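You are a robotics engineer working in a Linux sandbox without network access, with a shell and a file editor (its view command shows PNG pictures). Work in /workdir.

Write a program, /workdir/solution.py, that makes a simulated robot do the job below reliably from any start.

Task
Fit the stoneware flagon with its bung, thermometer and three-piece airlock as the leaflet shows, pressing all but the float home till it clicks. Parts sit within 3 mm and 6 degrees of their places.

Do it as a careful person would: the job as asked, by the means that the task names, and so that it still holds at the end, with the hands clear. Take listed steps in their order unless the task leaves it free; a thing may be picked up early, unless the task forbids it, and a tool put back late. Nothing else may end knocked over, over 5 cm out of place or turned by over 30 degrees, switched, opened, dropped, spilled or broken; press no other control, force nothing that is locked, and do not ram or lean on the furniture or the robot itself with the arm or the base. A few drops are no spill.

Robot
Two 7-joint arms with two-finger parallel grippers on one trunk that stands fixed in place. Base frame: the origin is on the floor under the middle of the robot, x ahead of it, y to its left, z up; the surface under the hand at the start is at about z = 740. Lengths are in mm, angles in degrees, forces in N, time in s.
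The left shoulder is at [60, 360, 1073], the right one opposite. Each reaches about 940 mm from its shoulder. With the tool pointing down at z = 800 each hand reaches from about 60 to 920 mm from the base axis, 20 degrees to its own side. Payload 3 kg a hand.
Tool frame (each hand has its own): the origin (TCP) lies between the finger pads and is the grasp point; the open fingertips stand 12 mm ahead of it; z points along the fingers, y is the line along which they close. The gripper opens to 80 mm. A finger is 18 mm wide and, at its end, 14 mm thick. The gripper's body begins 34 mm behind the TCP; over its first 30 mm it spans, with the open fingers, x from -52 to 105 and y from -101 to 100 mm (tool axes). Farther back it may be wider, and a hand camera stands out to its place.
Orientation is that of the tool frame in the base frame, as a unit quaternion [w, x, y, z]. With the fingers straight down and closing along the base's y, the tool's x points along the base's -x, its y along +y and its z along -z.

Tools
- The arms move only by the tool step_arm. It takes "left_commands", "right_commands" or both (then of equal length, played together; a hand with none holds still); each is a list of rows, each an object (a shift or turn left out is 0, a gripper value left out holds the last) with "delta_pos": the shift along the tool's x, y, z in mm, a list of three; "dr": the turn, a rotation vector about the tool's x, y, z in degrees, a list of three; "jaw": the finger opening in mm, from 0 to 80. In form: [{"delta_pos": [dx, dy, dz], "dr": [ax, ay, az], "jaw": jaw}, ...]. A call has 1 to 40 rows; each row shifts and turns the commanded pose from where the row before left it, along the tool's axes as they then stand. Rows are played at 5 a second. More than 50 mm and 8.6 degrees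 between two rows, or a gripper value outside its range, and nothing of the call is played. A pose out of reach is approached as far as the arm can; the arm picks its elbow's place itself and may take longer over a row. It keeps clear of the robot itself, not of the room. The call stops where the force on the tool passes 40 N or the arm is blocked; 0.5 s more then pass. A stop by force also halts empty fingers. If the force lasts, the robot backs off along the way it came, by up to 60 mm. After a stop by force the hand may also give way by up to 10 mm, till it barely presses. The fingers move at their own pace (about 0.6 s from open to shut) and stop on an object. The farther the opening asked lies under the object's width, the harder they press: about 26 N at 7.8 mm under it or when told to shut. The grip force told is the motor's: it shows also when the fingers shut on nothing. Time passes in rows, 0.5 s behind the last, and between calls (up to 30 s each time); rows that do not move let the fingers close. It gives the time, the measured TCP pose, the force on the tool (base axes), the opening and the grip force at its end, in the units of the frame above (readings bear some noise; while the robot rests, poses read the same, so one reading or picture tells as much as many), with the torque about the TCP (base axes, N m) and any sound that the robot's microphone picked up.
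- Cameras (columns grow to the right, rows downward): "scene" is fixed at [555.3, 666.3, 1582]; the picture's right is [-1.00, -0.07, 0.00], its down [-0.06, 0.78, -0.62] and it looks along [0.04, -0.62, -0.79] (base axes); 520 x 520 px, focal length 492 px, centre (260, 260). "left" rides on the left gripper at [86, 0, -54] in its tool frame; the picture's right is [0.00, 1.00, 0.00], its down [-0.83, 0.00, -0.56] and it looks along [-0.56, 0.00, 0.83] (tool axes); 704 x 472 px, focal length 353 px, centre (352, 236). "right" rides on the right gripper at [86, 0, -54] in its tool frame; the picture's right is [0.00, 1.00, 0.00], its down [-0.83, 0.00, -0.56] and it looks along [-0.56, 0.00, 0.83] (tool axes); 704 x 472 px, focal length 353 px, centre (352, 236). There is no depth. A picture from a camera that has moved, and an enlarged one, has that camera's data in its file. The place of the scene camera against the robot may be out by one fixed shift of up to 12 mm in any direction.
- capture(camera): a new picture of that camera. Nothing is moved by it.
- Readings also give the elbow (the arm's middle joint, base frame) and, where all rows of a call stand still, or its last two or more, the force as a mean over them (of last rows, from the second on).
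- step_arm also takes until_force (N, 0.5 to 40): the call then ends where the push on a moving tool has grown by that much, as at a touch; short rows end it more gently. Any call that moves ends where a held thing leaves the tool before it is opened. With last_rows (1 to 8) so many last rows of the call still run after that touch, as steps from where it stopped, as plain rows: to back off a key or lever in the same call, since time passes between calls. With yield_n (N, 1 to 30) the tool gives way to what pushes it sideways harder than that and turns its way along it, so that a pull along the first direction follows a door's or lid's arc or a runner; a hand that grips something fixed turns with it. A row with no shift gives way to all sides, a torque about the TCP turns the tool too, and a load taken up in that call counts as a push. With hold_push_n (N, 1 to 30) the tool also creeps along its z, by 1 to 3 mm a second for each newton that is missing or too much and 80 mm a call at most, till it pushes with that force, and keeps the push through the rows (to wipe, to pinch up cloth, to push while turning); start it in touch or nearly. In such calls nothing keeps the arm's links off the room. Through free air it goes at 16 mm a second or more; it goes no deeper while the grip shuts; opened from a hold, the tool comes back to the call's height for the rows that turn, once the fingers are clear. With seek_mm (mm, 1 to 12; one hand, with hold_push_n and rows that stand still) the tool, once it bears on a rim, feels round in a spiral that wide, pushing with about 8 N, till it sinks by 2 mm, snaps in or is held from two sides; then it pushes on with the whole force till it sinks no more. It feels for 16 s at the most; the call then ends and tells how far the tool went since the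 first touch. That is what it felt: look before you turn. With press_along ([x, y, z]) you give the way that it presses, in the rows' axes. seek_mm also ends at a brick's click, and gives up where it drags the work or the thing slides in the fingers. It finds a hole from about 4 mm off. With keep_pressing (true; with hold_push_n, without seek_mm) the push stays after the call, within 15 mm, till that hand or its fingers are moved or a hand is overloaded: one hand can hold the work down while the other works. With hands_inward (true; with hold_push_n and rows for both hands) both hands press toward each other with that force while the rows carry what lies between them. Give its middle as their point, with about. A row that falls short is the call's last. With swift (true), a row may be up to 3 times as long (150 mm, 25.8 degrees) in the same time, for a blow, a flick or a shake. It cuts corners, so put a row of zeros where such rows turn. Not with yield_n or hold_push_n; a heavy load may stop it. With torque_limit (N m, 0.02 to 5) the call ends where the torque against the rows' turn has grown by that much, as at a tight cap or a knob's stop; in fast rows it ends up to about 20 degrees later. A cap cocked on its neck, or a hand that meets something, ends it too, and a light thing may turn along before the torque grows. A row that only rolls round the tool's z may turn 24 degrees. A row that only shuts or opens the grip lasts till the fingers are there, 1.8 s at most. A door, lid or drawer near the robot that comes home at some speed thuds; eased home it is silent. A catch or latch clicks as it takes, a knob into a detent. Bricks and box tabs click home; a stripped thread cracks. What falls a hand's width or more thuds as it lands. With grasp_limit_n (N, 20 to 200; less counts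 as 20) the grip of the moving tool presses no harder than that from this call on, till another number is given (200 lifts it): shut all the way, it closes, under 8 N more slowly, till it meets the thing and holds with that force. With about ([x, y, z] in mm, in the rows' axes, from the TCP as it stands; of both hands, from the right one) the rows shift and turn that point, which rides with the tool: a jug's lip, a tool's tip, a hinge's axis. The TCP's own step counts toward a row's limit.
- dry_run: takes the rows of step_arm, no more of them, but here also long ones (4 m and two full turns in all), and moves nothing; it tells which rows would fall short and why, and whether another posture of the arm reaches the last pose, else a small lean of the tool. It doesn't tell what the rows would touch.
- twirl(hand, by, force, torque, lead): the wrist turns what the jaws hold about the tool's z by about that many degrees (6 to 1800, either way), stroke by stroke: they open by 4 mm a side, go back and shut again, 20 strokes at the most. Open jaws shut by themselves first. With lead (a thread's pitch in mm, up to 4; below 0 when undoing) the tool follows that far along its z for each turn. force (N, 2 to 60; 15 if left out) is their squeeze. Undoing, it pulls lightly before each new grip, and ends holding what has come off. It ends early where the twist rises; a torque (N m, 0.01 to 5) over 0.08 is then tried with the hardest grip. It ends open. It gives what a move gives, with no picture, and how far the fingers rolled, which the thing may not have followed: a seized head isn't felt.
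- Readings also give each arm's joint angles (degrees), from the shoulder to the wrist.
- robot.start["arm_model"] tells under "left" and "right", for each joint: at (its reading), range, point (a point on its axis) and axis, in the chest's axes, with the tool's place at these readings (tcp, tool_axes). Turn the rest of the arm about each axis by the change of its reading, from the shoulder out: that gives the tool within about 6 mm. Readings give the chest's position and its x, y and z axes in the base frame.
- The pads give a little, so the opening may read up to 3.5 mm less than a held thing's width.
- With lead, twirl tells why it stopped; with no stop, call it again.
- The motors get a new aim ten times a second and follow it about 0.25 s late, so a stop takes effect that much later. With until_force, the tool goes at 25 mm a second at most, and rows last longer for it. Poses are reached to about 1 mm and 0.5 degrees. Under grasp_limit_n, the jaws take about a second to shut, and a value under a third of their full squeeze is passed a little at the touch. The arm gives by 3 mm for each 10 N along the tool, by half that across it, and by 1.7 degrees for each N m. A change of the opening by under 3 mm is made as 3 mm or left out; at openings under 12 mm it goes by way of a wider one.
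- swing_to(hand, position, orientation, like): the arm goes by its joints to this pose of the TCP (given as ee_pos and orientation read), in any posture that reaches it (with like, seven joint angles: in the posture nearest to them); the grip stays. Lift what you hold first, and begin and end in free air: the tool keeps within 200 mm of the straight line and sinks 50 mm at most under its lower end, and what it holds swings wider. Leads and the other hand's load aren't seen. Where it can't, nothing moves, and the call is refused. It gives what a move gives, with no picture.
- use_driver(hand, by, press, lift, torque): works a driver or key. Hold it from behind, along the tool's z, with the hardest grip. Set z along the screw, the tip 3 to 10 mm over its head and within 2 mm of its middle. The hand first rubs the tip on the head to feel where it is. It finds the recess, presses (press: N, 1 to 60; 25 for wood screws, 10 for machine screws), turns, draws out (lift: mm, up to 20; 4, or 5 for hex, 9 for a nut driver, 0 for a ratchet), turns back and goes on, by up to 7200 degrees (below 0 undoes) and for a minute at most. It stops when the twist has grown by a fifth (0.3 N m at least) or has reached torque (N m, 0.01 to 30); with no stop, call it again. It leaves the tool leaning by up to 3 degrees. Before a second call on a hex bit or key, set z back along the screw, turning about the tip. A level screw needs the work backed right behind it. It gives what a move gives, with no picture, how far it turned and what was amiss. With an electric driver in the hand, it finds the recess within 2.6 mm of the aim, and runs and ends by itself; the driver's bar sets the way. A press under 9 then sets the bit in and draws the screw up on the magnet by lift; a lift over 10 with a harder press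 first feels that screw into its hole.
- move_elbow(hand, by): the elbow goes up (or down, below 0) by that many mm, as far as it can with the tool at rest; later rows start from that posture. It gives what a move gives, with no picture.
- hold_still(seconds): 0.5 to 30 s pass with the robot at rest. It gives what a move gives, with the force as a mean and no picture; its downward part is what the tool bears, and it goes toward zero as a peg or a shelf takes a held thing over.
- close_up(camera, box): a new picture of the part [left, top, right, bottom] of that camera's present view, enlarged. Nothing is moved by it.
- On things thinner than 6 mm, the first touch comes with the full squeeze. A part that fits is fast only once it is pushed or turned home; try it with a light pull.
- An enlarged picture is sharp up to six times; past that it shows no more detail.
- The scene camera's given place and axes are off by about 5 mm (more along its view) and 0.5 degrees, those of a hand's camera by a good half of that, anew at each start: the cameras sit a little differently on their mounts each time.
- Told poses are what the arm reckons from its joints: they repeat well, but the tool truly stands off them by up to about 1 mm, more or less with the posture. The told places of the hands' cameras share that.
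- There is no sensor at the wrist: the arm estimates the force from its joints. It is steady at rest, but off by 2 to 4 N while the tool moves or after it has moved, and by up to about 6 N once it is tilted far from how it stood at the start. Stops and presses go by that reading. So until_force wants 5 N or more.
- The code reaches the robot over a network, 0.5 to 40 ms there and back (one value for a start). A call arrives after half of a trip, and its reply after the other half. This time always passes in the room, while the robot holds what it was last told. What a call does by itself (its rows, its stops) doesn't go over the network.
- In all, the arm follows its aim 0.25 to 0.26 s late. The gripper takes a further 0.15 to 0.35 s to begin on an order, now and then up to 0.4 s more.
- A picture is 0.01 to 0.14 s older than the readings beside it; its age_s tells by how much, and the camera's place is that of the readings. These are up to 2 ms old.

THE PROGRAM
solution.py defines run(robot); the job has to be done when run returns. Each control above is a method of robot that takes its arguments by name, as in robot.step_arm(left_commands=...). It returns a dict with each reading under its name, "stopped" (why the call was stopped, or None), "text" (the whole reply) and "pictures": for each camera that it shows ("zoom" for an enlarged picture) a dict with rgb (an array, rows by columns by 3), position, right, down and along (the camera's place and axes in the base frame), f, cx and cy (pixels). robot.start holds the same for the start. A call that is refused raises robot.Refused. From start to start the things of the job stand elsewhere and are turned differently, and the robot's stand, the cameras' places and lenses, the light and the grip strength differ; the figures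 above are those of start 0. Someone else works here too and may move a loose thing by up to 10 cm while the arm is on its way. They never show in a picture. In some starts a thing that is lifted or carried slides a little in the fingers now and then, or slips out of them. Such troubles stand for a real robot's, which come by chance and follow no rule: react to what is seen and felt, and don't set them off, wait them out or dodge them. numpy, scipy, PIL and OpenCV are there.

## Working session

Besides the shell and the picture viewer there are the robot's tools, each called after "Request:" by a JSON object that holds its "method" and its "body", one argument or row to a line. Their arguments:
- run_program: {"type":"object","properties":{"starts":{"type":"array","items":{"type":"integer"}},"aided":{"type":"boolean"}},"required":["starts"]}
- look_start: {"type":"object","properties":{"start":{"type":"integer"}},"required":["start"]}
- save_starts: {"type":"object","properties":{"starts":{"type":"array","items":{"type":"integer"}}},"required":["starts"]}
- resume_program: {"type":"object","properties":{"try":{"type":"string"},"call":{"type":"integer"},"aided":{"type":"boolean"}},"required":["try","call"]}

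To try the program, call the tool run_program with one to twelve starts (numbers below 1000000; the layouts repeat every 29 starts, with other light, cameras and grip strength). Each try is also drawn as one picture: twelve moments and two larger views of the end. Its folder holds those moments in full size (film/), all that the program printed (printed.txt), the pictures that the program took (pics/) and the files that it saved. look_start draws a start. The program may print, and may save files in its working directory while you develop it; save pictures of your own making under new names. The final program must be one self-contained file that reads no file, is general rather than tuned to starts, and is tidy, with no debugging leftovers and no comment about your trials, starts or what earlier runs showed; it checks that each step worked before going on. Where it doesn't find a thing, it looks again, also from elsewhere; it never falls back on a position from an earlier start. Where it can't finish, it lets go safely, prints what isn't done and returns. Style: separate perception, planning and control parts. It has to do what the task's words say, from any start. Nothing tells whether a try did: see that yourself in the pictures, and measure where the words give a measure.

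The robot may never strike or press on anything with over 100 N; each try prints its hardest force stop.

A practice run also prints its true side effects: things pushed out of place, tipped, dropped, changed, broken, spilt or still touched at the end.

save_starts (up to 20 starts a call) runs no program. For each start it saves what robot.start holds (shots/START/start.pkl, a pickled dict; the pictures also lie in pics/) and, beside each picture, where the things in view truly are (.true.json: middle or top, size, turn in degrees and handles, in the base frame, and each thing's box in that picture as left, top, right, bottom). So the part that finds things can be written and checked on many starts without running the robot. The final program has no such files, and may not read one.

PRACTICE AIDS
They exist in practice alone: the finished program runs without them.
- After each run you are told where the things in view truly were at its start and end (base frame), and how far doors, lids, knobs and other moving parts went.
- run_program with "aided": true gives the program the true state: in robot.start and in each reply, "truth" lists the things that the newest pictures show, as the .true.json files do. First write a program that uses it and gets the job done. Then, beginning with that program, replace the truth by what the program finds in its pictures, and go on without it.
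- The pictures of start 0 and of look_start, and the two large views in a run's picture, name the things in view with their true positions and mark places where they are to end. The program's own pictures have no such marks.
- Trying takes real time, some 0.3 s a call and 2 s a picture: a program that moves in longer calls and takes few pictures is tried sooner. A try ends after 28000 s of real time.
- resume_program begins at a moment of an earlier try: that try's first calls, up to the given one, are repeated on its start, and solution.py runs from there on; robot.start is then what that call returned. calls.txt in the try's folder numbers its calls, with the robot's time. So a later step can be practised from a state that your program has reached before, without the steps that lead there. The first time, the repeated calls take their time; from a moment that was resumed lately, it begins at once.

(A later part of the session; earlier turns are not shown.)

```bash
        balls += [(x, side * (opening / 2 + y), z, 0) for opening in openings for side in (-1, 1)
                  for x in (-9, 0, 9) for y in (inner, (inner + outer) / 2, outer)]
    return np.array(balls, float)


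def pad_dip(rotation, way):
    """How far the pads stand out from their middle along a way."""
    return 9 * (abs(rotation[:, 0] @ way) + abs(rotation[:, 2] @ way))


class Planner:
    """Chooses hands, grasps and ways that are in reach and keep clear of everything."""

    def __init__(self, link, scene):
        self.link, self.scene = link, scene

    # -- the arm and its room

    def arm_bearing(self, hand, position):
        return bearing(position[:3] - self.link.shoulder(hand))

    def station(self, hand):
        """The station at which the hand stands now."""
        tool = self.link.tool(hand)
        near = self.arm_bearing(hand, tool[:3, 3]) + SIDE[hand] * self.link.wrist_turn(hand)
        return np.array([*tool[:3, 3], nearest_turn(bearing(tool[:3, 1]) - 90, near),
                         np.degrees(np.arctan2(tool[2, 0], -tool[2, 2]))])

    def wrist_turn(self, hand, station):
        return SIDE[hand] * (station[3] - self.arm_bearing(hand, station))

    def yaws(self, hand, position, tilt, offset=0.0, step=15):
        """The yaws, at offset plus whole steps, that the wrist allows."""
        low, high = WRIST_TURNS[0], WRIST_TURNS[1] + (45 if tilt > STEEP else 0)
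        return [yaw for yaw in offset + np.arange(-540, 540, step)
                if low < self.wrist_turn(hand, np.array([*position, yaw])) < high]

    def wrist(self, hand, tool):
        behind = carry(tool, -207 * Z)
        return behind + 88 * axes_along(tool[:3, 2], self.link.shoulder(hand) - behind)[:, 0]

    def balls_at(self, hand, stations, balls):
        """The balls at each station, and two more for the wrist and the forearm."""
        centres = []
        for tool in map(station_pose, stations):
            wrist = self.wrist(hand, tool)
            forearm = wrist + 110 * unit(unit(self.link.shoulder(hand) - wrist) + 0.4 * Z)
            centres.append(np.vstack([carry(tool, balls[:, :3]), wrist, forearm]))
        return np.array(centres), np.append(balls[:, 3], [70, 65])

    def gaps(self, hand, stations, balls):
        """For each station, the room left to the table, the walls and each thing."""
        centres, radii = self.balls_at(hand, stations, balls)
        columns = [centres[..., 2] - TABLE_Z, self.scene.wall_gap(centres)]
        for shape, pose in self.scene.solids():
            local = into(pose, centres)
            distance = np.linalg.norm(local - shape.centre, axis=-1) - shape.size
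            near = distance - radii < 30
            distance[near] = shape.distance(local[near])
            columns.append(distance)
        return np.stack([(column - radii).min(axis=1) for column in columns], axis=1)

    def costs(self, hand, stations, balls):
        """How awkward each station is; infinite where it is out of reach or the hand has no room."""
        gaps, costs = self.gaps(hand, stations, balls), []
        for station, gap in zip(stations, gaps):
            reach = np.linalg.norm(self.wrist(hand, station_pose(station)) - self.link.shoulder(hand))
            easy_turn = 90 if station[4] > STEEP else -15
            cost = (max(0, reach - 640, 340 - reach) / 30 + ((self.wrist_turn(hand, station) - easy_turn) / 110) ** 2
                    + (station[4] / 50) ** 2 + np.maximum(16 - gap[1:], 0).sum() / 5)
            costs.append(cost if reach < REACH and gap.min() > LEAST_GAP else np.inf)
        return costs

    def load_balls(self, grip, opening=80.0):
        if grip is None:
            return hand_balls([opening])
        name, hold = grip
        points = carry(hold, SHAPES[name].hull())
        return np.vstack([hand_balls([GRIP_WIDTHS[name]]), np.pad(points, ((0, 0), (0, 1)))])

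    # -- ways

    def turning_stations(self, hand, station):
        """Where the hand swings up from a steep tilt: side on, and well within reach."""
        if station[4] <= STEEP:
            return []
        shoulder, spot = self.link.shoulder(hand), station.copy()
        spot[:2] = shoulder[:2] + (station[:2] - shoulder[:2]) * min(1, 600 / np.linalg.norm(station[:2] - shoulder[:2]))
        if self.wrist_turn(hand, station) > 0:
            spot[3] = self.arm_bearing(hand, station) + SIDE[hand] * 90
        return [spot, spot * [1, 1, 1, 1, 0]]

    def route(self, hand, start, goal, grip=None):
        """Stations that lead up, across above the things and down to the goal; None if there is no room."""
        corners = [start, goal]
        if min(start[4], goal[4]) <= STEEP or abs(start[3] - goal[3]) > 45:
            corners[1:1] = self.turning_stations(hand, start) + self.turning_stations(hand, goal)[::-1]
        balls = self.load_balls(grip)
        across = [at_height(station, 0) for pair in zip(corners, corners[1:]) for station in between(*pair, 8)]
        lowest = max(start[2], goal[2])
        if np.abs(start - goal)[[0, 1, 3, 4]].max() > 45:
            centres, radii = self.balls_at(hand, across + [at_height(start, 0)], balls)
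            lowest = max(lowest, self.scene.top() + 15 - (centres[..., 2] - radii).min())
        for height in lowest + np.array([0, 25, 50, 90, 140, 200]):
            if self.gaps(hand, [at_height(station, height) for station in across], balls).min() > 8:
                return [at_height(corner, height) for corner in corners] + [goal]
        return None

    def in_reach(self, hand, stops):
        """Whether the arm can go from where it is through the stops, each given as (station, grip)."""
        way = [self.station(hand)]
        for goal, grip in stops:
            route = self.route(hand, way[-1], goal, grip)
            if route is None:
                return False
            for station in route:
                if np.abs(station - way[-1]).max() > 1:
                    way += between(way[-1], station, 1 + int(np.abs(station - way[-1])[3:].sum() // 70))
        rows = rows_through(self.link.tool(hand), [station_pose(station) for station in way[1:]])
        try:
            return not rows or "short" not in self.link.call("dry_run", **{f"{hand}_commands": rows})["text"]
        except self.link.robot.Refused:
            return False

    def look_station(self, hand, point, station, grip=None):
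        """A station from which the camera sees the point past the fingers and what they hold."""
        ray = turn(Y, -14 if grip else -25)[:, 2]
        tilts = np.clip(station[4], -25, 60), np.clip(station[4], -10, 10)
        stations = [station_at(point, CAMERA + distance * ray, station[3], tilt)
                    for distance in (210, 260, 330) for tilt in tilts]
        clear = self.gaps(hand, stations, self.load_balls(grip)).min(axis=1) > 12
        return stations[int(clear.argmax())]

    # -- grasps and placements

    def grasp(self, name, yaw, tilt):
        """The station at which the pads take the part as high as they must, at about this yaw."""
        part = self.scene.poses[name]
        if abs(part[2, 2]) < 0.7:
            yaw = nearest_turn(bearing(part[:3, 2]), yaw, 180)
        rotation = station_pose([0, 0, 0, yaw, tilt])[:3, :3]
        pad = carry(part, Z * (FITTINGS[name].finger_stop + pad_dip(rotation, part[:3, 2])))
        pad[2] = max(pad[2], TABLE_Z + 1.5 + pad_dip(rotation, Z))
        return station_at(pad, Z * PAD_Z, yaw, tilt)

    def picks(self, hand, name):
        part, options = self.scene.poses[name], []
        lying = abs(part[2, 2]) < 0.7
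        for tilt in (0, -15, -28, 15, 30, 45):
            yaws = self.yaws(hand, part[:3, 3], tilt, *((bearing(part[:3, 2]), 180) if lying else ()))
            stations = [self.grasp(name, yaw, tilt) for yaw in yaws]
            for station, cost in zip(stations, self.costs(hand, stations, hand_balls([GRIP_WIDTHS[name] + 20]))):
                hold = inverse(station_pose(station)) @ part
                pad = into(hold, Z * PAD_Z)
                cost += 0.3 * max(0, pad[2] + 4 - SHAPES[name].length) + 0.3 * np.hypot(*pad[:2])
                options.append(Option(cost, hand, station, hold))
        return [option for option in options if option.cost < np.inf]

    def placements(self, hand, name, hold, openings=None):
        """Ways to bring a part that is held so into its seat, each as deep as the hand has room for."""
        tilt, seat = upright_tilt(hold), self.scene.seat(name)[:3, 3]
        if not -62 < tilt < 108:
            return []
        balls = hand_balls(openings or [GRIP_WIDTHS[name] - 1, GRIP_WIDTHS[name] + 10])
        yaws, options = self.yaws(hand, seat, tilt), []
        for share in (0, 0.15, 0.3, 0.5, 0.7):
            short = share * FITTINGS[name].depth
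            stations = [station_at(seat + Z * short, hold[:3, 3], yaw, tilt) for yaw in yaws]
            costs = self.costs(hand, stations, balls) if stations else []
            options += [Option(cost + 8 * share + 3 * (share > 0), hand, station, hold, short)
                        for station, cost in zip(stations, costs) if cost < np.inf]
            yaws = [yaw for yaw, cost in zip(yaws, costs) if cost == np.inf]
        return options

    def set_downs(self, hand, name, hold):
        """Ways to put a part that is held so on a free spot of the table that both hands reach."""
        leans = [lean for lean in LOOKS[name].rests if lean or name != "thermometer"]
        wanted = [nearest_turn(upright_tilt(hold) + sign * lean, 0) for lean in leans for sign in (-1, 1)]
        tilt = np.clip(min(wanted, key=lambda tilt: abs(tilt - 10)), -25, 45)
        balls, stations = self.load_balls((name, hold)), []
        for x in range(440, 700, 60):
            for y in range(-300, 301, 60):
                spot = np.array([x, y, TABLE_Z + 15])
                if all(shape.distance(into(pose, spot)) > 90 for shape, pose in self.scene.solids()):
                    stations += [np.array([x, y, 0, self.arm_bearing(hand, spot) + yaw, tilt]) for yaw in (0, 60, -60)]
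        if not stations:
            return []
        height = TABLE_Z + 1.5 - (carry(station_pose(stations[0]), balls[:, :3])[:, 2] - balls[:, 3]).min()
        stations = [at_height(station, height) for station in stations]
        costs = self.costs(hand, stations, hand_balls([GRIP_WIDTHS[name] + 20]))
        return [Option(cost + np.hypot(station[0] - 500, station[1]) / 100, hand, station, hold)
                for station, cost in zip(stations, costs) if cost < np.inf]

    def pairs(self, name, hands, placements_for):
        """(cost, pick, placement) for all ways to move a part, best first."""
        found = []
        for hand in hands:
            by_tilt = {}
            for pick in self.picks(hand, name):
                key = round(upright_tilt(pick.hold) / 8)
                if key not in by_tilt:
                    by_tilt[key] = placements_for(hand, name, pick.hold)
                found += [(pick.cost + place.cost + abs(pick.station[3] - place.station[3]) / 200,
                           pick, place._replace(hold=pick.hold)) for place in by_tilt[key]]
        return sorted(found, key=lambda pair: pair[0])

    def hole_line_for_cup(self):
        """The bung's turn at which the thermometer will stand behind the cup, as the cup's hand sees it."""
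        trial = Planner(self.link, copy.deepcopy(self.scene))
        trial.scene.poses["bung"] = shifted(self.scene.seat("bung"), -BIG_HOLE * self.scene.hole_line)
        pairs = trial.pairs("cup", HANDS, trial.placements) if "cup" in self.scene.poses else []
        if pairs:
            return unit(station_pose(pairs[0][2].station)[:3, 2] * [1, 1, 0])
        return heading(self.arm_bearing("right", self.scene.poses["flagon"][:3, 3]))

    def spin_cost(self, name, place):
        if name != "bung":
            return 0.0
        return (angle((station_pose(place.station) @ place.hold)[:3, 0], self.scene.hole_line) / 15) ** 2

    def with_look(self, option, name, grip=None):
        """The option, with the station from which to look at the part, or at its seat if it is held."""
        point = middle(name, self.scene.poses[name]) if grip is None else self.scene.entrance(name)
        return option._replace(look=self.look_station(option.hand, point, option.station, grip))

    def first_in_reach(self, plans, limit=30):
        """The first plan whose stops the arm can go through; plans that share a hopeless start are skipped."""
        starts = {}
        for option, stops in plans:
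            key = (option.hand, *np.round(stops[0][0]))
            if starts.get(key, 0) >= 3:
                continue
            if self.in_reach(option.hand, stops):
                return option
            starts[key] = starts.get(key, 0) + 1
            if sum(starts.values()) >= limit:
                break
        return None

    def pick_to_fit(self, name, hands):
        """A grasp with which the same hand can go on to fit the part, or None."""
        def plans():
            pairs = self.pairs(name, hands, self.placements)
            for _, pick, place in sorted(pairs, key=lambda pair: pair[0] + self.spin_cost(name, pair[2])):
                grip = name, pick.hold
                pick, place = self.with_look(pick, name), self.with_look(place, name, grip)
                yield pick, [(pick.look, None), (pick.station, None), (place.look, grip), (place.station, grip)]
        return self.first_in_reach(plans())

    def pick_to_move(self, name, hands):
        """Any grasp of the part, or None."""
        picks = sorted((pick for hand in hands for pick in self.picks(hand, name)), key=lambda pick: pick.cost)
        picks = (self.with_look(pick, name) for pick in picks)
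        return self.first_in_reach((pick, [(pick.look, None), (pick.station, None)]) for pick in picks)

    def place_held(self, hand):
        """How to fit the part that the hand holds, or None."""
        grip = name, hold = self.scene.grips[hand]
        yaw = self.station(hand)[3]
        places = sorted(self.placements(hand, name, hold),
                        key=lambda place: place.cost + self.spin_cost(name, place) + abs(place.station[3] - yaw) / 100)
        places = (self.with_look(place, name, grip) for place in places)
        return self.first_in_reach((place, [(place.look, grip), (place.station, grip)]) for place in places)

    def set_down_held(self, hand):
        grip = name, hold = self.scene.grips[hand]
        places = sorted(self.set_downs(hand, name, hold), key=lambda place: place.cost)
        return self.first_in_reach((place, [(place.station, grip)]) for place in places)

    def tamp(self, name, opening):
        """How to set the fingertips on the top of a part in its seat, or None."""
        places = []
        for tilt in (0, -20, -35):
            axis = turn(Y, -tilt) @ -Z
            top = np.array([-9 * np.sign(tilt), 0, 12])
            hold = make_pose(top - axis * SHAPES[name].length, axes_along(axis))
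            scene = copy.deepcopy(self.scene)
            scene.forget(name)
            places += [place for hand in HANDS for place in Planner(self.link, scene).placements(hand, name, hold, [opening])
                       if place.short == 0]
        places = (place._replace(look=self.look_station(place.hand, self.scene.entrance(name), place.station))
                  for place in sorted(places, key=lambda place: place.cost))
        return self.first_in_reach((place, [(place.look, None), (place.station, None)]) for place in places)


E
python3 - <<'E'
s=open('/workdir/src/40_scene.py').read()
s=s.replace('''    def wall_gap(''','''    def entrance(self, name):
        return carry(self.seat(name), Z * FITTINGS[name].depth)

    def top(self):
        """The height of the tallest thing but the leaflet."""
        return max([TABLE_Z + SHAPES["flagon"].length]
                   + [carry(pose, shape.hull())[:, 2].max() for shape, pose in self.solids(but=["leaflet"])])

    def wall_gap(''')
open('/workdir/src/40_scene.py','w').write(s)
s=open('/workdir/src/10_head.py').read()
s=s.replace('from collections','import copy\nfrom collections')
open('/workdir/src/10_head.py','w').write(s)
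E
cat > src/60_control.py <<'E'
# ======================================================================================
# Control
# ======================================================================================

MAX_PUSH = 34.0
TRIES = 8
PARKING = {hand: np.array([330, SIDE[hand] * 470, 1130, 0, 0], float) for hand in HANDS}
VIEWPOINTS = [(hand, np.array([x, SIDE[hand] * y, z, SIDE[hand] * yaw, tilt], float))
              for x, y, z, yaw, tilt in ((430, 220, 1100, 0, 0), (640, 330, 1100, -70, 10), (420, 200, 1100, 0, 35),
                                         (700, 100, 1110, -20, 10), (620, 420, 1100, 40, 15), (740, 250, 1100, -150, 15))
              for hand in HANDS]
# Where the tip feels for a hole that it missed: along the camera's view, and across it.
FEELS = ((0, 0), (0, 0), (1.6, 0), (-1.6, 0), (0, 1.6), (0, -1.6), (3.2, 0), (-3.2, 0))


class Setback(Exception):
    """A step did not work out; the job takes stock and tries again."""


class Arms:
    """Moves the hands, and notices when a move is stopped or a part is lost."""

    def __init__(self, link, scene, planner):
        self.link, self.scene, self.planner = link, scene, planner

    def play(self, hand, rows, **limits):
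        """Play rows; gives why they were stopped, if they were."""
        stopped = None
        while rows and not stopped:
            stopped = self.link.call("step_arm", **{f"{hand}_commands": rows[:40]}, **limits)["stopped"]
            rows = rows[40:]
        if hand in self.scene.grips:
            name = self.scene.grips[hand][0]
            if self.link.opening(hand) < 2.0:
                del self.scene.grips[hand]
                raise Setback(f"the {name} slipped out of the fingers")
        return stopped

    def set_jaws(self, hand, opening):
        self.play(hand, [{"jaw": float(np.clip(opening, 0, 80))}, {}, {}])

    def move(self, hand, goal, **limits):
        """Go straight to a station, easing in and out; gives why the move was stopped, if it was."""
        start = self.planner.station(hand)
        way, swing = np.linalg.norm((goal - start)[:3]), np.linalg.norm((goal - start)[3:])
        if way < 2.5 and swing < 1:
            return None
        share = np.linspace(0, 1, 2 + int(max(way / (22 if hand in self.scene.grips else 30), swing / 5.2)))[1:]
        poses = [station_pose(start + (goal - start) * part) for part in share ** 2 * (3 - 2 * share)]
        return self.play(hand, rows_through(self.link.tool(hand), [station_pose(start)] + poses), **limits)

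    def go(self, hand, goal):
        """Go to a station by a way that is clear of the things."""
        route = self.planner.route(hand, self.planner.station(hand), goal, self.scene.grips.get(hand))
        if route is None:
            raise Setback("there is no free way")
        for station in route:
            stopped = self.move(hand, station)
            if stopped or np.abs(self.planner.station(hand) - station).max() > 10:
                raise Setback(f"the {hand} hand did not arrive ({stopped})")

    def shift(self, hand, shift, step=5.0, **limits):
        """Move by a short way in the base frame, without turning."""
        count = 1 + int(np.linalg.norm(shift) / step)
        row = {"delta_pos": (np.asarray(shift) @ self.link.tool(hand)[:3, :3] / count).tolist()}
        return self.play(hand, [row] * count, **limits)

    def bring(self, hand, in_tool, point, **limits):
        """Shift a point of the tool frame to a point of the base frame."""
        return self.shift(hand, point - carry(self.link.tool(hand), in_tool), **limits)

    def set_upright(self, hand, hold, point):
        """Stand the held part upright, with its tip at the point."""
        tool = self.link.tool(hand)
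        axis = (tool @ hold)[:3, 2]
        swing = unit(np.cross(axis, Z)) * angle(axis, Z)
        tip = carry(tool, hold[:3, 3])
        poses = [nudged(tool, tip, change) for change in
                 between(np.zeros(6), np.append(point - tip, swing), 2 + int(angle(axis, Z) / 3))]
        self.play(hand, rows_through(tool, poses))

    def press(self, hand, lowest):
        """Push straight down in small steps till it clicks, the push is hard or the TCP is this low; then ease off."""
        clicks, start, pushed = self.link.clicks, self.link.tool(hand)[2, 3], 0.0
        while (self.link.clicks == clicks and self.link.force(hand)[2] < MAX_PUSH
               and self.link.tool(hand)[2, 3] > lowest and pushed < 45):
            self.shift(hand, -1.2 * Z)
            pushed += 1.2
        self.shift(hand, Z * (pushed - (start - self.link.tool(hand)[2, 3]) + 1.5), step=3.0)

    def park(self, hand):
        if np.abs(self.planner.station(hand) - PARKING[hand]).max() > 10:
            self.go(hand, PARKING[hand])


class Job:
    """The steps of the leaflet, each checked before the next."""

    def __init__(self, robot):
        self.link, self.scene = Link(robot), Scene()
        self.eyes, self.planner = Eyes(self.link, self.scene), Planner(self.link, self.scene)
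        self.arms = Arms(self.link, self.scene, self.planner)
        self.calibrated, self.clicked = set(), set()

    # -- finding

    def calibrate(self, hand):
        views = {}
        for opening in (20, 80):
            self.arms.set_jaws(hand, opening)
            views.update(self.eyes.finger_views(hand))
        if self.eyes.calibrate(hand, views):
            self.calibrated.add(hand)

    def survey(self, names):
        """Look from one viewpoint after another till these things are found."""
        for hand, station in VIEWPOINTS:
            if len(self.calibrated) == 2 and all(name in self.scene.poses for name in names):
                return
            if self.planner.in_reach(hand, [(station, None)]):
                self.arms.go(hand, station)
                if hand not in self.calibrated:
                    self.calibrate(hand)
                self.eyes.take_stock(hand)
                self.arms.park(hand)
        if not all(name in self.scene.poses for name in names):
            raise Setback("not found: " + ", ".join(name for name in names if name not in self.scene.poses))

    def look_at(self, hand, name):
        """Bring the scene up to date from here, and measure one thing closely; gives how far it has moved."""
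        before = self.scene.poses[name]
        self.eyes.take_stock(hand)
        if name not in self.scene.poses or not self.eyes.confirm(hand, name):
            self.scene.forget("flagon" if name in self.scene.fitted else name)
            raise Setback(f"the {name} is not where it was")
        after = self.scene.poses[name]
        return np.linalg.norm(after[:3, 3] - before[:3, 3]) + angle(after[:3, 2], before[:3, 2])

    # -- picking up and putting down

    def pick_up(self, name, pick):
        hand = pick.hand
        self.arms.go(hand, pick.look)
        self.arms.set_jaws(hand, GRIP_WIDTHS[name] + 20)
        if self.look_at(hand, name) > 15:
            raise Setback(f"the {name} has moved")
        station = self.planner.grasp(name, *pick.station[3:])
        if self.planner.gaps(hand, [station], hand_balls([self.link.opening(hand)])).min() < 0:
            raise Setback(f"something is in the way of the {name}")
        self.arms.go(hand, station + 35 * np.eye(5)[2])
        self.arms.move(hand, station + 3 * np.eye(5)[2], until_force=8)
        if not self.eyes.confirm(hand, name):
            self.scene.forget(name)
            raise Setback(f"the {name} is not between the fingers")
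        station = self.planner.grasp(name, *station[3:])
        if np.abs(station - self.planner.station(hand)).max() > 9:
            raise Setback(f"the fingers did not get round the {name}")
        self.arms.bring(hand, np.zeros(3), station[:3], until_force=8)
        self.arms.set_jaws(hand, 0)
        hold = inverse(self.link.tool(hand)) @ self.scene.poses.pop(name)
        if self.link.opening(hand) < 0.7 * GRIP_WIDTHS[name]:
            raise Setback(f"the fingers missed the {name}")
        self.scene.grips[hand] = name, centred(hold)
        self.arms.shift(hand, Z * (45 if name == "thermometer" else 30), step=12.0)
        self.check_hold(hand)

    def check_hold(self, hand):
        if not self.eyes.measure_hold(hand):
            raise Setback(f"the {self.scene.grips[hand][0]} can't be made out in the fingers")
        return self.scene.grips[hand][1]

    def let_go(self, hand):
        name, hold = self.scene.grips.pop(hand)
        pose = self.link.tool(hand) @ hold
        self.arms.set_jaws(hand, GRIP_WIDTHS[name] + 10)
        return pose

    def set_down(self, hand):
        name, place = self.scene.grips[hand][0], self.planner.set_down_held(hand)
        if place is None:
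            raise Setback(f"there is no room to put the {name} down")
        self.arms.go(hand, place.station + 25 * np.eye(5)[2])
        self.arms.bring(hand, np.zeros(3), place.station[:3] - 2 * Z, step=3.0, until_force=6)
        self.let_go(hand)
        self.arms.shift(hand, 120 * Z, step=15.0)

    # -- fitting

    def enter(self, hand, name, short):
        """Lead the held part into its seat till it is so far short of home or meets resistance."""
        depth = FITTINGS[name].depth
        for along, across in FEELS:
            hold = self.check_hold(hand)
            if angle((self.link.tool(hand) @ hold)[:3, 2], Z) > 15:
                raise Setback(f"the {name} has swung in the fingers")
            closing = self.link.tool(hand)[:3, 1]
            entrance = self.scene.entrance(name) + along * np.cross(closing, Z) + across * closing
            self.arms.set_upright(hand, hold, entrance + 12 * Z)
            for height in (8, 5, 2.5):
                self.arms.bring(hand, hold[:3, 3], entrance + height * Z)
            self.arms.bring(hand, hold[:3, 3], entrance - (depth - short) * Z, step=1.8, until_force=6)
            if entrance[2] - carry(self.link.tool(hand), hold[:3, 3])[2] > min(6.0, 0.6 * (depth - short)):
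                return
            self.arms.shift(hand, 14 * Z)
        raise Setback(f"the {name} does not go in")

    def insert(self, hand):
        """Fit the part that the hand holds, and press it home as far as the grip allows."""
        name = self.scene.grips[hand][0]
        for _ in range(4):
            place = self.planner.place_held(hand)
            if place is None:
                raise Setback(f"the {name} can't be fitted as it is held")
            self.arms.go(hand, place.look)
            moved = self.look_at(hand, FITTINGS[name].host)
            hold = self.check_hold(hand)
            slid = np.abs(hold - place.hold)[:3, 3].max() + abs(upright_tilt(hold) - place.station[4])
            if moved < 8 and slid < 5:
                break
        self.arms.go(hand, station_at(self.scene.entrance(name) + 20 * Z, hold[:3, 3], place.station[3], upright_tilt(hold)))
        clicks = self.link.clicks
        self.enter(hand, name, place.short)
        if FITTINGS[name].clicks and place.short == 0 and self.link.clicks == clicks:
            tool = self.link.tool(hand)
            self.arms.press(hand, tool[2, 3] - carry(tool, self.scene.grips[hand][1][:3, 3])[2]
                            + self.scene.seat(name)[2, 3] - 3.0)
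        if self.link.clicks > clicks:
            self.clicked.add(name)
        self.let_go(hand)
        self.arms.shift(hand, 40 * Z, step=10.0)
        return place

    def tamp(self, name):
        """Press a part that stands in its seat home with the fingertips."""
        opening = 18 if name == "cup" else 0
        place = self.planner.tamp(name, opening)
        if place is None:
            raise Setback(f"the top of the {name} is out of reach")
        hand, tip, clicks = place.hand, place.hold[:3, 3], self.link.clicks
        self.arms.go(hand, place.look)
        if self.inspect(hand, name):
            seat = self.scene.seat(name)[:3, 3]
            self.arms.set_jaws(hand, opening)
            self.arms.go(hand, station_at(self.scene.entrance(name) + 5 * Z, tip, *place.station[3:]))
            self.arms.bring(hand, tip, seat, step=1.8, until_force=6)
            self.arms.press(hand, station_at(seat, tip, *place.station[3:])[2] - 4.0)
            self.arms.shift(hand, 40 * Z, step=10.0)
            self.arms.set_jaws(hand, 80)
        if self.link.clicks > clicks:
            self.clicked.add(name)
        return place

    def inspect(self, hand, name):
        """Whether the camera shows the part in its seat; the scene is brought into line."""
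        pose = self.eyes.in_seat(hand, name)
        if name in self.scene.fitted:
            self.scene.fitted.remove(name)
            self.scene.forget(name)
        if pose is not None:
            self.scene.fitted.append(name)
            self.scene.place(name, pose if name == "bung" else self.scene.seat(name))
        return pose is not None

    def is_home(self, name):
        return name in self.scene.fitted and (name in self.clicked or not FITTINGS[name].clicks)

    def attempt(self, name):
        """One try at a step of the leaflet."""
        self.survey(["flagon", name])
        if name in self.scene.fitted:
            place = self.tamp(name)
        else:
            if name == "bung":
                self.scene.hole_line = self.planner.hole_line_for_cup()
            pick = self.planner.pick_to_fit(name, HANDS)
            if pick is None:
                return self.move_nearer(name)
            self.pick_up(name, pick)
            place = self.insert(pick.hand)
        self.arms.go(place.hand, place.look)
        self.arms.set_jaws(place.hand, 80)
        self.inspect(place.hand, name)

    def move_nearer(self, name):
        """Put a part that no hand can fit from where it lies where either can."""
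        pick = self.planner.pick_to_move(name, HANDS)
        if pick is None:
            raise Setback(f"the {name} is out of reach")
        self.pick_up(name, pick)

    def clear_hands(self):
        """Put down whatever is held, and park both hands open."""
        for hand in HANDS:
            if hand in self.scene.grips:
                self.set_down(hand)
            if np.abs(self.planner.station(hand) - PARKING[hand]).max() > 10:
                if self.link.opening(hand) < 2:
                    self.arms.set_jaws(hand, 20)
                self.arms.go(hand, PARKING[hand])
            if self.link.opening(hand) < 75:
                self.arms.set_jaws(hand, 80)

    def fit(self, name):
        for _ in range(TRIES):
            try:
                self.clear_hands()
                self.attempt(name)
            except Setback as setback:
                print(f"{name}: {setback}")
            if self.is_home(name):
                return True
        return False

    def run(self):
        for hand in HANDS:
            self.arms.move(hand, PARKING[hand])
        try:
            self.survey(list(LOOKS))
        except Setback as setback:
            print(setback)
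        done = list(itertools.takewhile(self.fit, PARTS))
        try:
            self.clear_hands()
        except Setback as setback:
            print(setback)
        print("All parts are fitted." if len(done) == len(PARTS) else "Not fitted: " + ", ".join(PARTS[len(done):]))


def run(robot):
    Job(robot).run()
E
python3 - <<'E'
s=open('/workdir/src/10_head.py').read()
s=s.replace('import copy\n','import copy\nimport itertools\n')
open('/workdir/src/10_head.py','w').write(s)
s=open('/workdir/src/50_plan.py').read()
s=s.replace('''def between(''','''def centred(hold):
    """The hold once the pads have drawn the part's axis into their middle plane."""
    axis = unit(hold[:3, 2] * [1, 0, 1])
    return make_pose(hold[:3, 3] * [1, 0, 1], axes_along(axis, hold[:3, 0]))


def between(''')
open('/workdir/src/50_plan.py','w').write(s)
E
cat > src/90_dev.py <<'E'


# ---- development harness (not part of the final program)
import pickle, time, traceback
_LOG = open("log.txt", "w")
_NAMES = {'stoneware flagon': 'flagon', 'airlock float': 'float', 'two-hole bung': 'bung', 'thermometer': 'thermometer',
          'airlock cup': 'cup', 'airlock cap': 'cap', 'oak block': 'block', 'leaflet': 'leaflet'}
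_TRUTH, _STATE = {}, {"n": 0, "clock": 0, "pic": 0}
np.set_printoptions(precision=1, suppress=True, linewidth=200)
def log(*a): print(f"[{_STATE['n']} t{_STATE['clock']:.0f}]", *a, file=_LOG, flush=True)
_print = print
def print(*a, **k):
    _print(*a, **k)
    if "file" not in k: log("PRINT", *a)
_call = Link.call
def _logged_call(self, control, **arguments):
    _STATE["n"] += 1
    try: reply = _call(self, control, **arguments)
    except self.robot.Refused as e:
        log("REFUSED", control, e); raise
    _STATE["clock"] = self.reading["clock"]
    if control in ("capture", "close_up"):
        _TRUTH.clear()
        for t in reply.get("truth") or []: _TRUTH[_NAMES.get(t["name"])] = t
    if control == "dry_run": log("  dry", len(next(iter(arguments.values()))), reply["text"][:230].replace("\n", " "))
    if control == "step_arm":
        hand = "left" if "left_commands" in arguments else "right"
        extra = [l[:150] for l in reply["text"].splitlines() if not l.startswith(("left", "right", "chest", "clock"))]
        log("  step", hand[0], len(arguments[hand + "_commands"]), np.array(reply[hand + "_ee_pos"]), "F", self.force(hand), "w", self.opening(hand),
            "J", np.round(reply[hand + "_joint angles"]).astype(int), extra or "")
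    return reply
Link.call = _logged_call
def _error(name, pose):
    t = _TRUTH.get(name)
    if not t: return ""
    tilt = angle(pose[:3, 2], Z)
    return f"ERR {middle(name, pose) - t['centre']} tilt {tilt:.1f}/{t['tilt']}"
def _picture(view, name, pose, tag, others):
    im = np.clip(view.rgb[:, :, ::-1], 0, 255).astype("u1").copy()
    e = seen_edges(view, SHAPES[name], pose, 4 / view.pixels_per_mm(middle(name, pose)), list(others) + view.screens)
    for u, v in view.project(e.points):
        if abs(u) < 5000 and abs(v) < 5000: cv2.circle(im, (int(u * 16), int(v * 16)), 10, (0, 255, 255), -1, cv2.LINE_AA, 4)
    cv2.putText(im, f"{_STATE['n']} {tag}", (4, 18), 0, 0.6, (255, 255, 0), 2)
    cv2.imwrite(f"o{_STATE['n']:04d}_{name}.jpg", im)
_FITS = []
_fit_shape = fit_shape
def fit_shape(view, shape, guess, doubt, others=(), *a, **k):
    out = _fit_shape(view, shape, guess, doubt, others, *a, **k)
    _FITS.append((out[1], view, [n for n in SHAPES if SHAPES[n] is shape][0], out[0], others, guess))
    return out
def _wrap_eyes(method):
    plain = getattr(Eyes, method)
    def wrapped(self, *a):
        _FITS.clear()
        out = plain(self, *a)
        if _FITS:
            share, view, name, pose, others, guess = max(_FITS, key=lambda f: f[0])
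            extra = ""
            if method == "measure_hold":
                hold = self.scene.grips[a[0]][1]; pose = self.link.tool(a[0]) @ hold
                extra = f"pad {into(hold, Z * PAD_Z)} tip {hold[:3, 3]} tilt {upright_tilt(hold):.1f} roll {np.degrees(hold[1, 2]):.1f}"
            if method == "in_seat": extra = f"off seat {pose[:3, 3] - self.scene.seat(name)[:3, 3]}"
            log(method, name, out is not None and out is not False, "shares", [round(f[0], 2) for f in _FITS], middle(name, pose), _error(name, pose), extra)
            _picture(view, name, pose, f"{method} {share:.2f}", others)
            if method != "search":
                rgb = (view.rgb / self.gains[view.hand]).round().astype("u1")
                pickle.dump(dict(method=method, name=name, png=cv2.imencode(".png", rgb)[1], f=view.focal, centre=view.centre, pose=view.pose, gains=self.gains[view.hand],
                                 tool=self.link.tool(view.hand), opening=self.link.opening(view.hand), poses=dict(self.scene.poses), grips=dict(self.scene.grips),
                                 guess=_FITS[0][5], fit=pose, truth=dict(_TRUTH)), open(f"v{_STATE['n']:04d}.pkl", "wb"))
        elif method != "search": log(method, a[:1], out)
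        return out
    setattr(Eyes, method, wrapped)
for _m in ("confirm", "search", "measure_hold", "in_seat", "calibrate"): _wrap_eyes(_m)
def _wrap_planner(method):
    plain = getattr(Planner, method)
    def wrapped(self, *a):
        t0 = time.time(); out = plain(self, *a)
        log("PLAN", method, a, out if not isinstance(out, Option) else (round(out.cost, 1), out.hand, out.station, "theta", round(upright_tilt(out.hold)), "short", out.short), f"{time.time() - t0:.1f}s")
        return out
    setattr(Planner, method, wrapped)
for _m in ("pick_to_fit", "pick_to_move", "place_held", "set_down_held", "tamp", "hole_line_for_cup"): _wrap_planner(_m)
_forget = Scene.forget
def _logged_forget(self, name):
    log("forget", name); _forget(self, name)
Scene.forget = _logged_forget
E
cat > mk.sh <<'E'
#!/bin/bash
cd /workdir
if [ "$1" = final ]; then cat src/[1-8]*.py > solution.py; else cat src/*.py > solution.py; fi
python3 -m py_compile solution.py && wc -l solution.py
E
chmod +x mk.sh; ./mk.sh
```

```text
1644 solution.py
```

Request:
{"method": "run_program", "body": {
  "starts": [3],
  "aided": true
}}

```text
start 3: the program ran to its end; ended at 6 s after 2 calls; force stops 0; side effects: none; picture: runs/014_start3/film.png
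truly, at the start (base frame, mm): stoneware flagon middle [498.0, 5.0, 799.0], turned -89.0 degrees; airlock float middle [787.0, 136.0, 759.0], turned 161.0 degrees; two-hole bung middle [691.0, 85.0, 755.0], turned 112.0 degrees; thermometer middle [671.0, -217.0, 800.0], turned -73.0 degrees; airlock cup middle [546.0, -260.0, 756.0], turned 20.0 degrees; airlock cap middle [566.0, 250.0, 747.0], turned 115.0 degrees; oak block middle [660.0, -182.0, 758.0], turned -73.0 degrees; leaflet middle [941.0, 123.0, 873.0], turned -87.0 degrees
truly, at the end (base frame, mm): stoneware flagon middle [498.0, 5.0, 799.0], turned -89.0 degrees; airlock float middle [787.0, 136.0, 759.0], turned 161.0 degrees; two-hole bung middle [691.0, 85.0, 755.0], turned 112.0 degrees; thermometer middle [671.0, -217.0, 800.0], turned -73.0 degrees; airlock cup middle [546.0, -260.0, 756.0], turned 20.0 degrees; airlock cap middle [566.0, 250.0, 747.0], turned 115.0 degrees
not found: leaflet, flagon, block, bung, cap, thermometer, cup, float
bung: not found: flagon, bung
bung: not found: flagon, bung
bung: not found: flagon, bung
bung: not found: flagon, bung
bung: not found: flagon, bung
bung: not found: flagon, bung
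bung: not found: flagon, bung
bung: not found: flagon, bung
Not fitted: bung, thermometer, cup, float, cap
```

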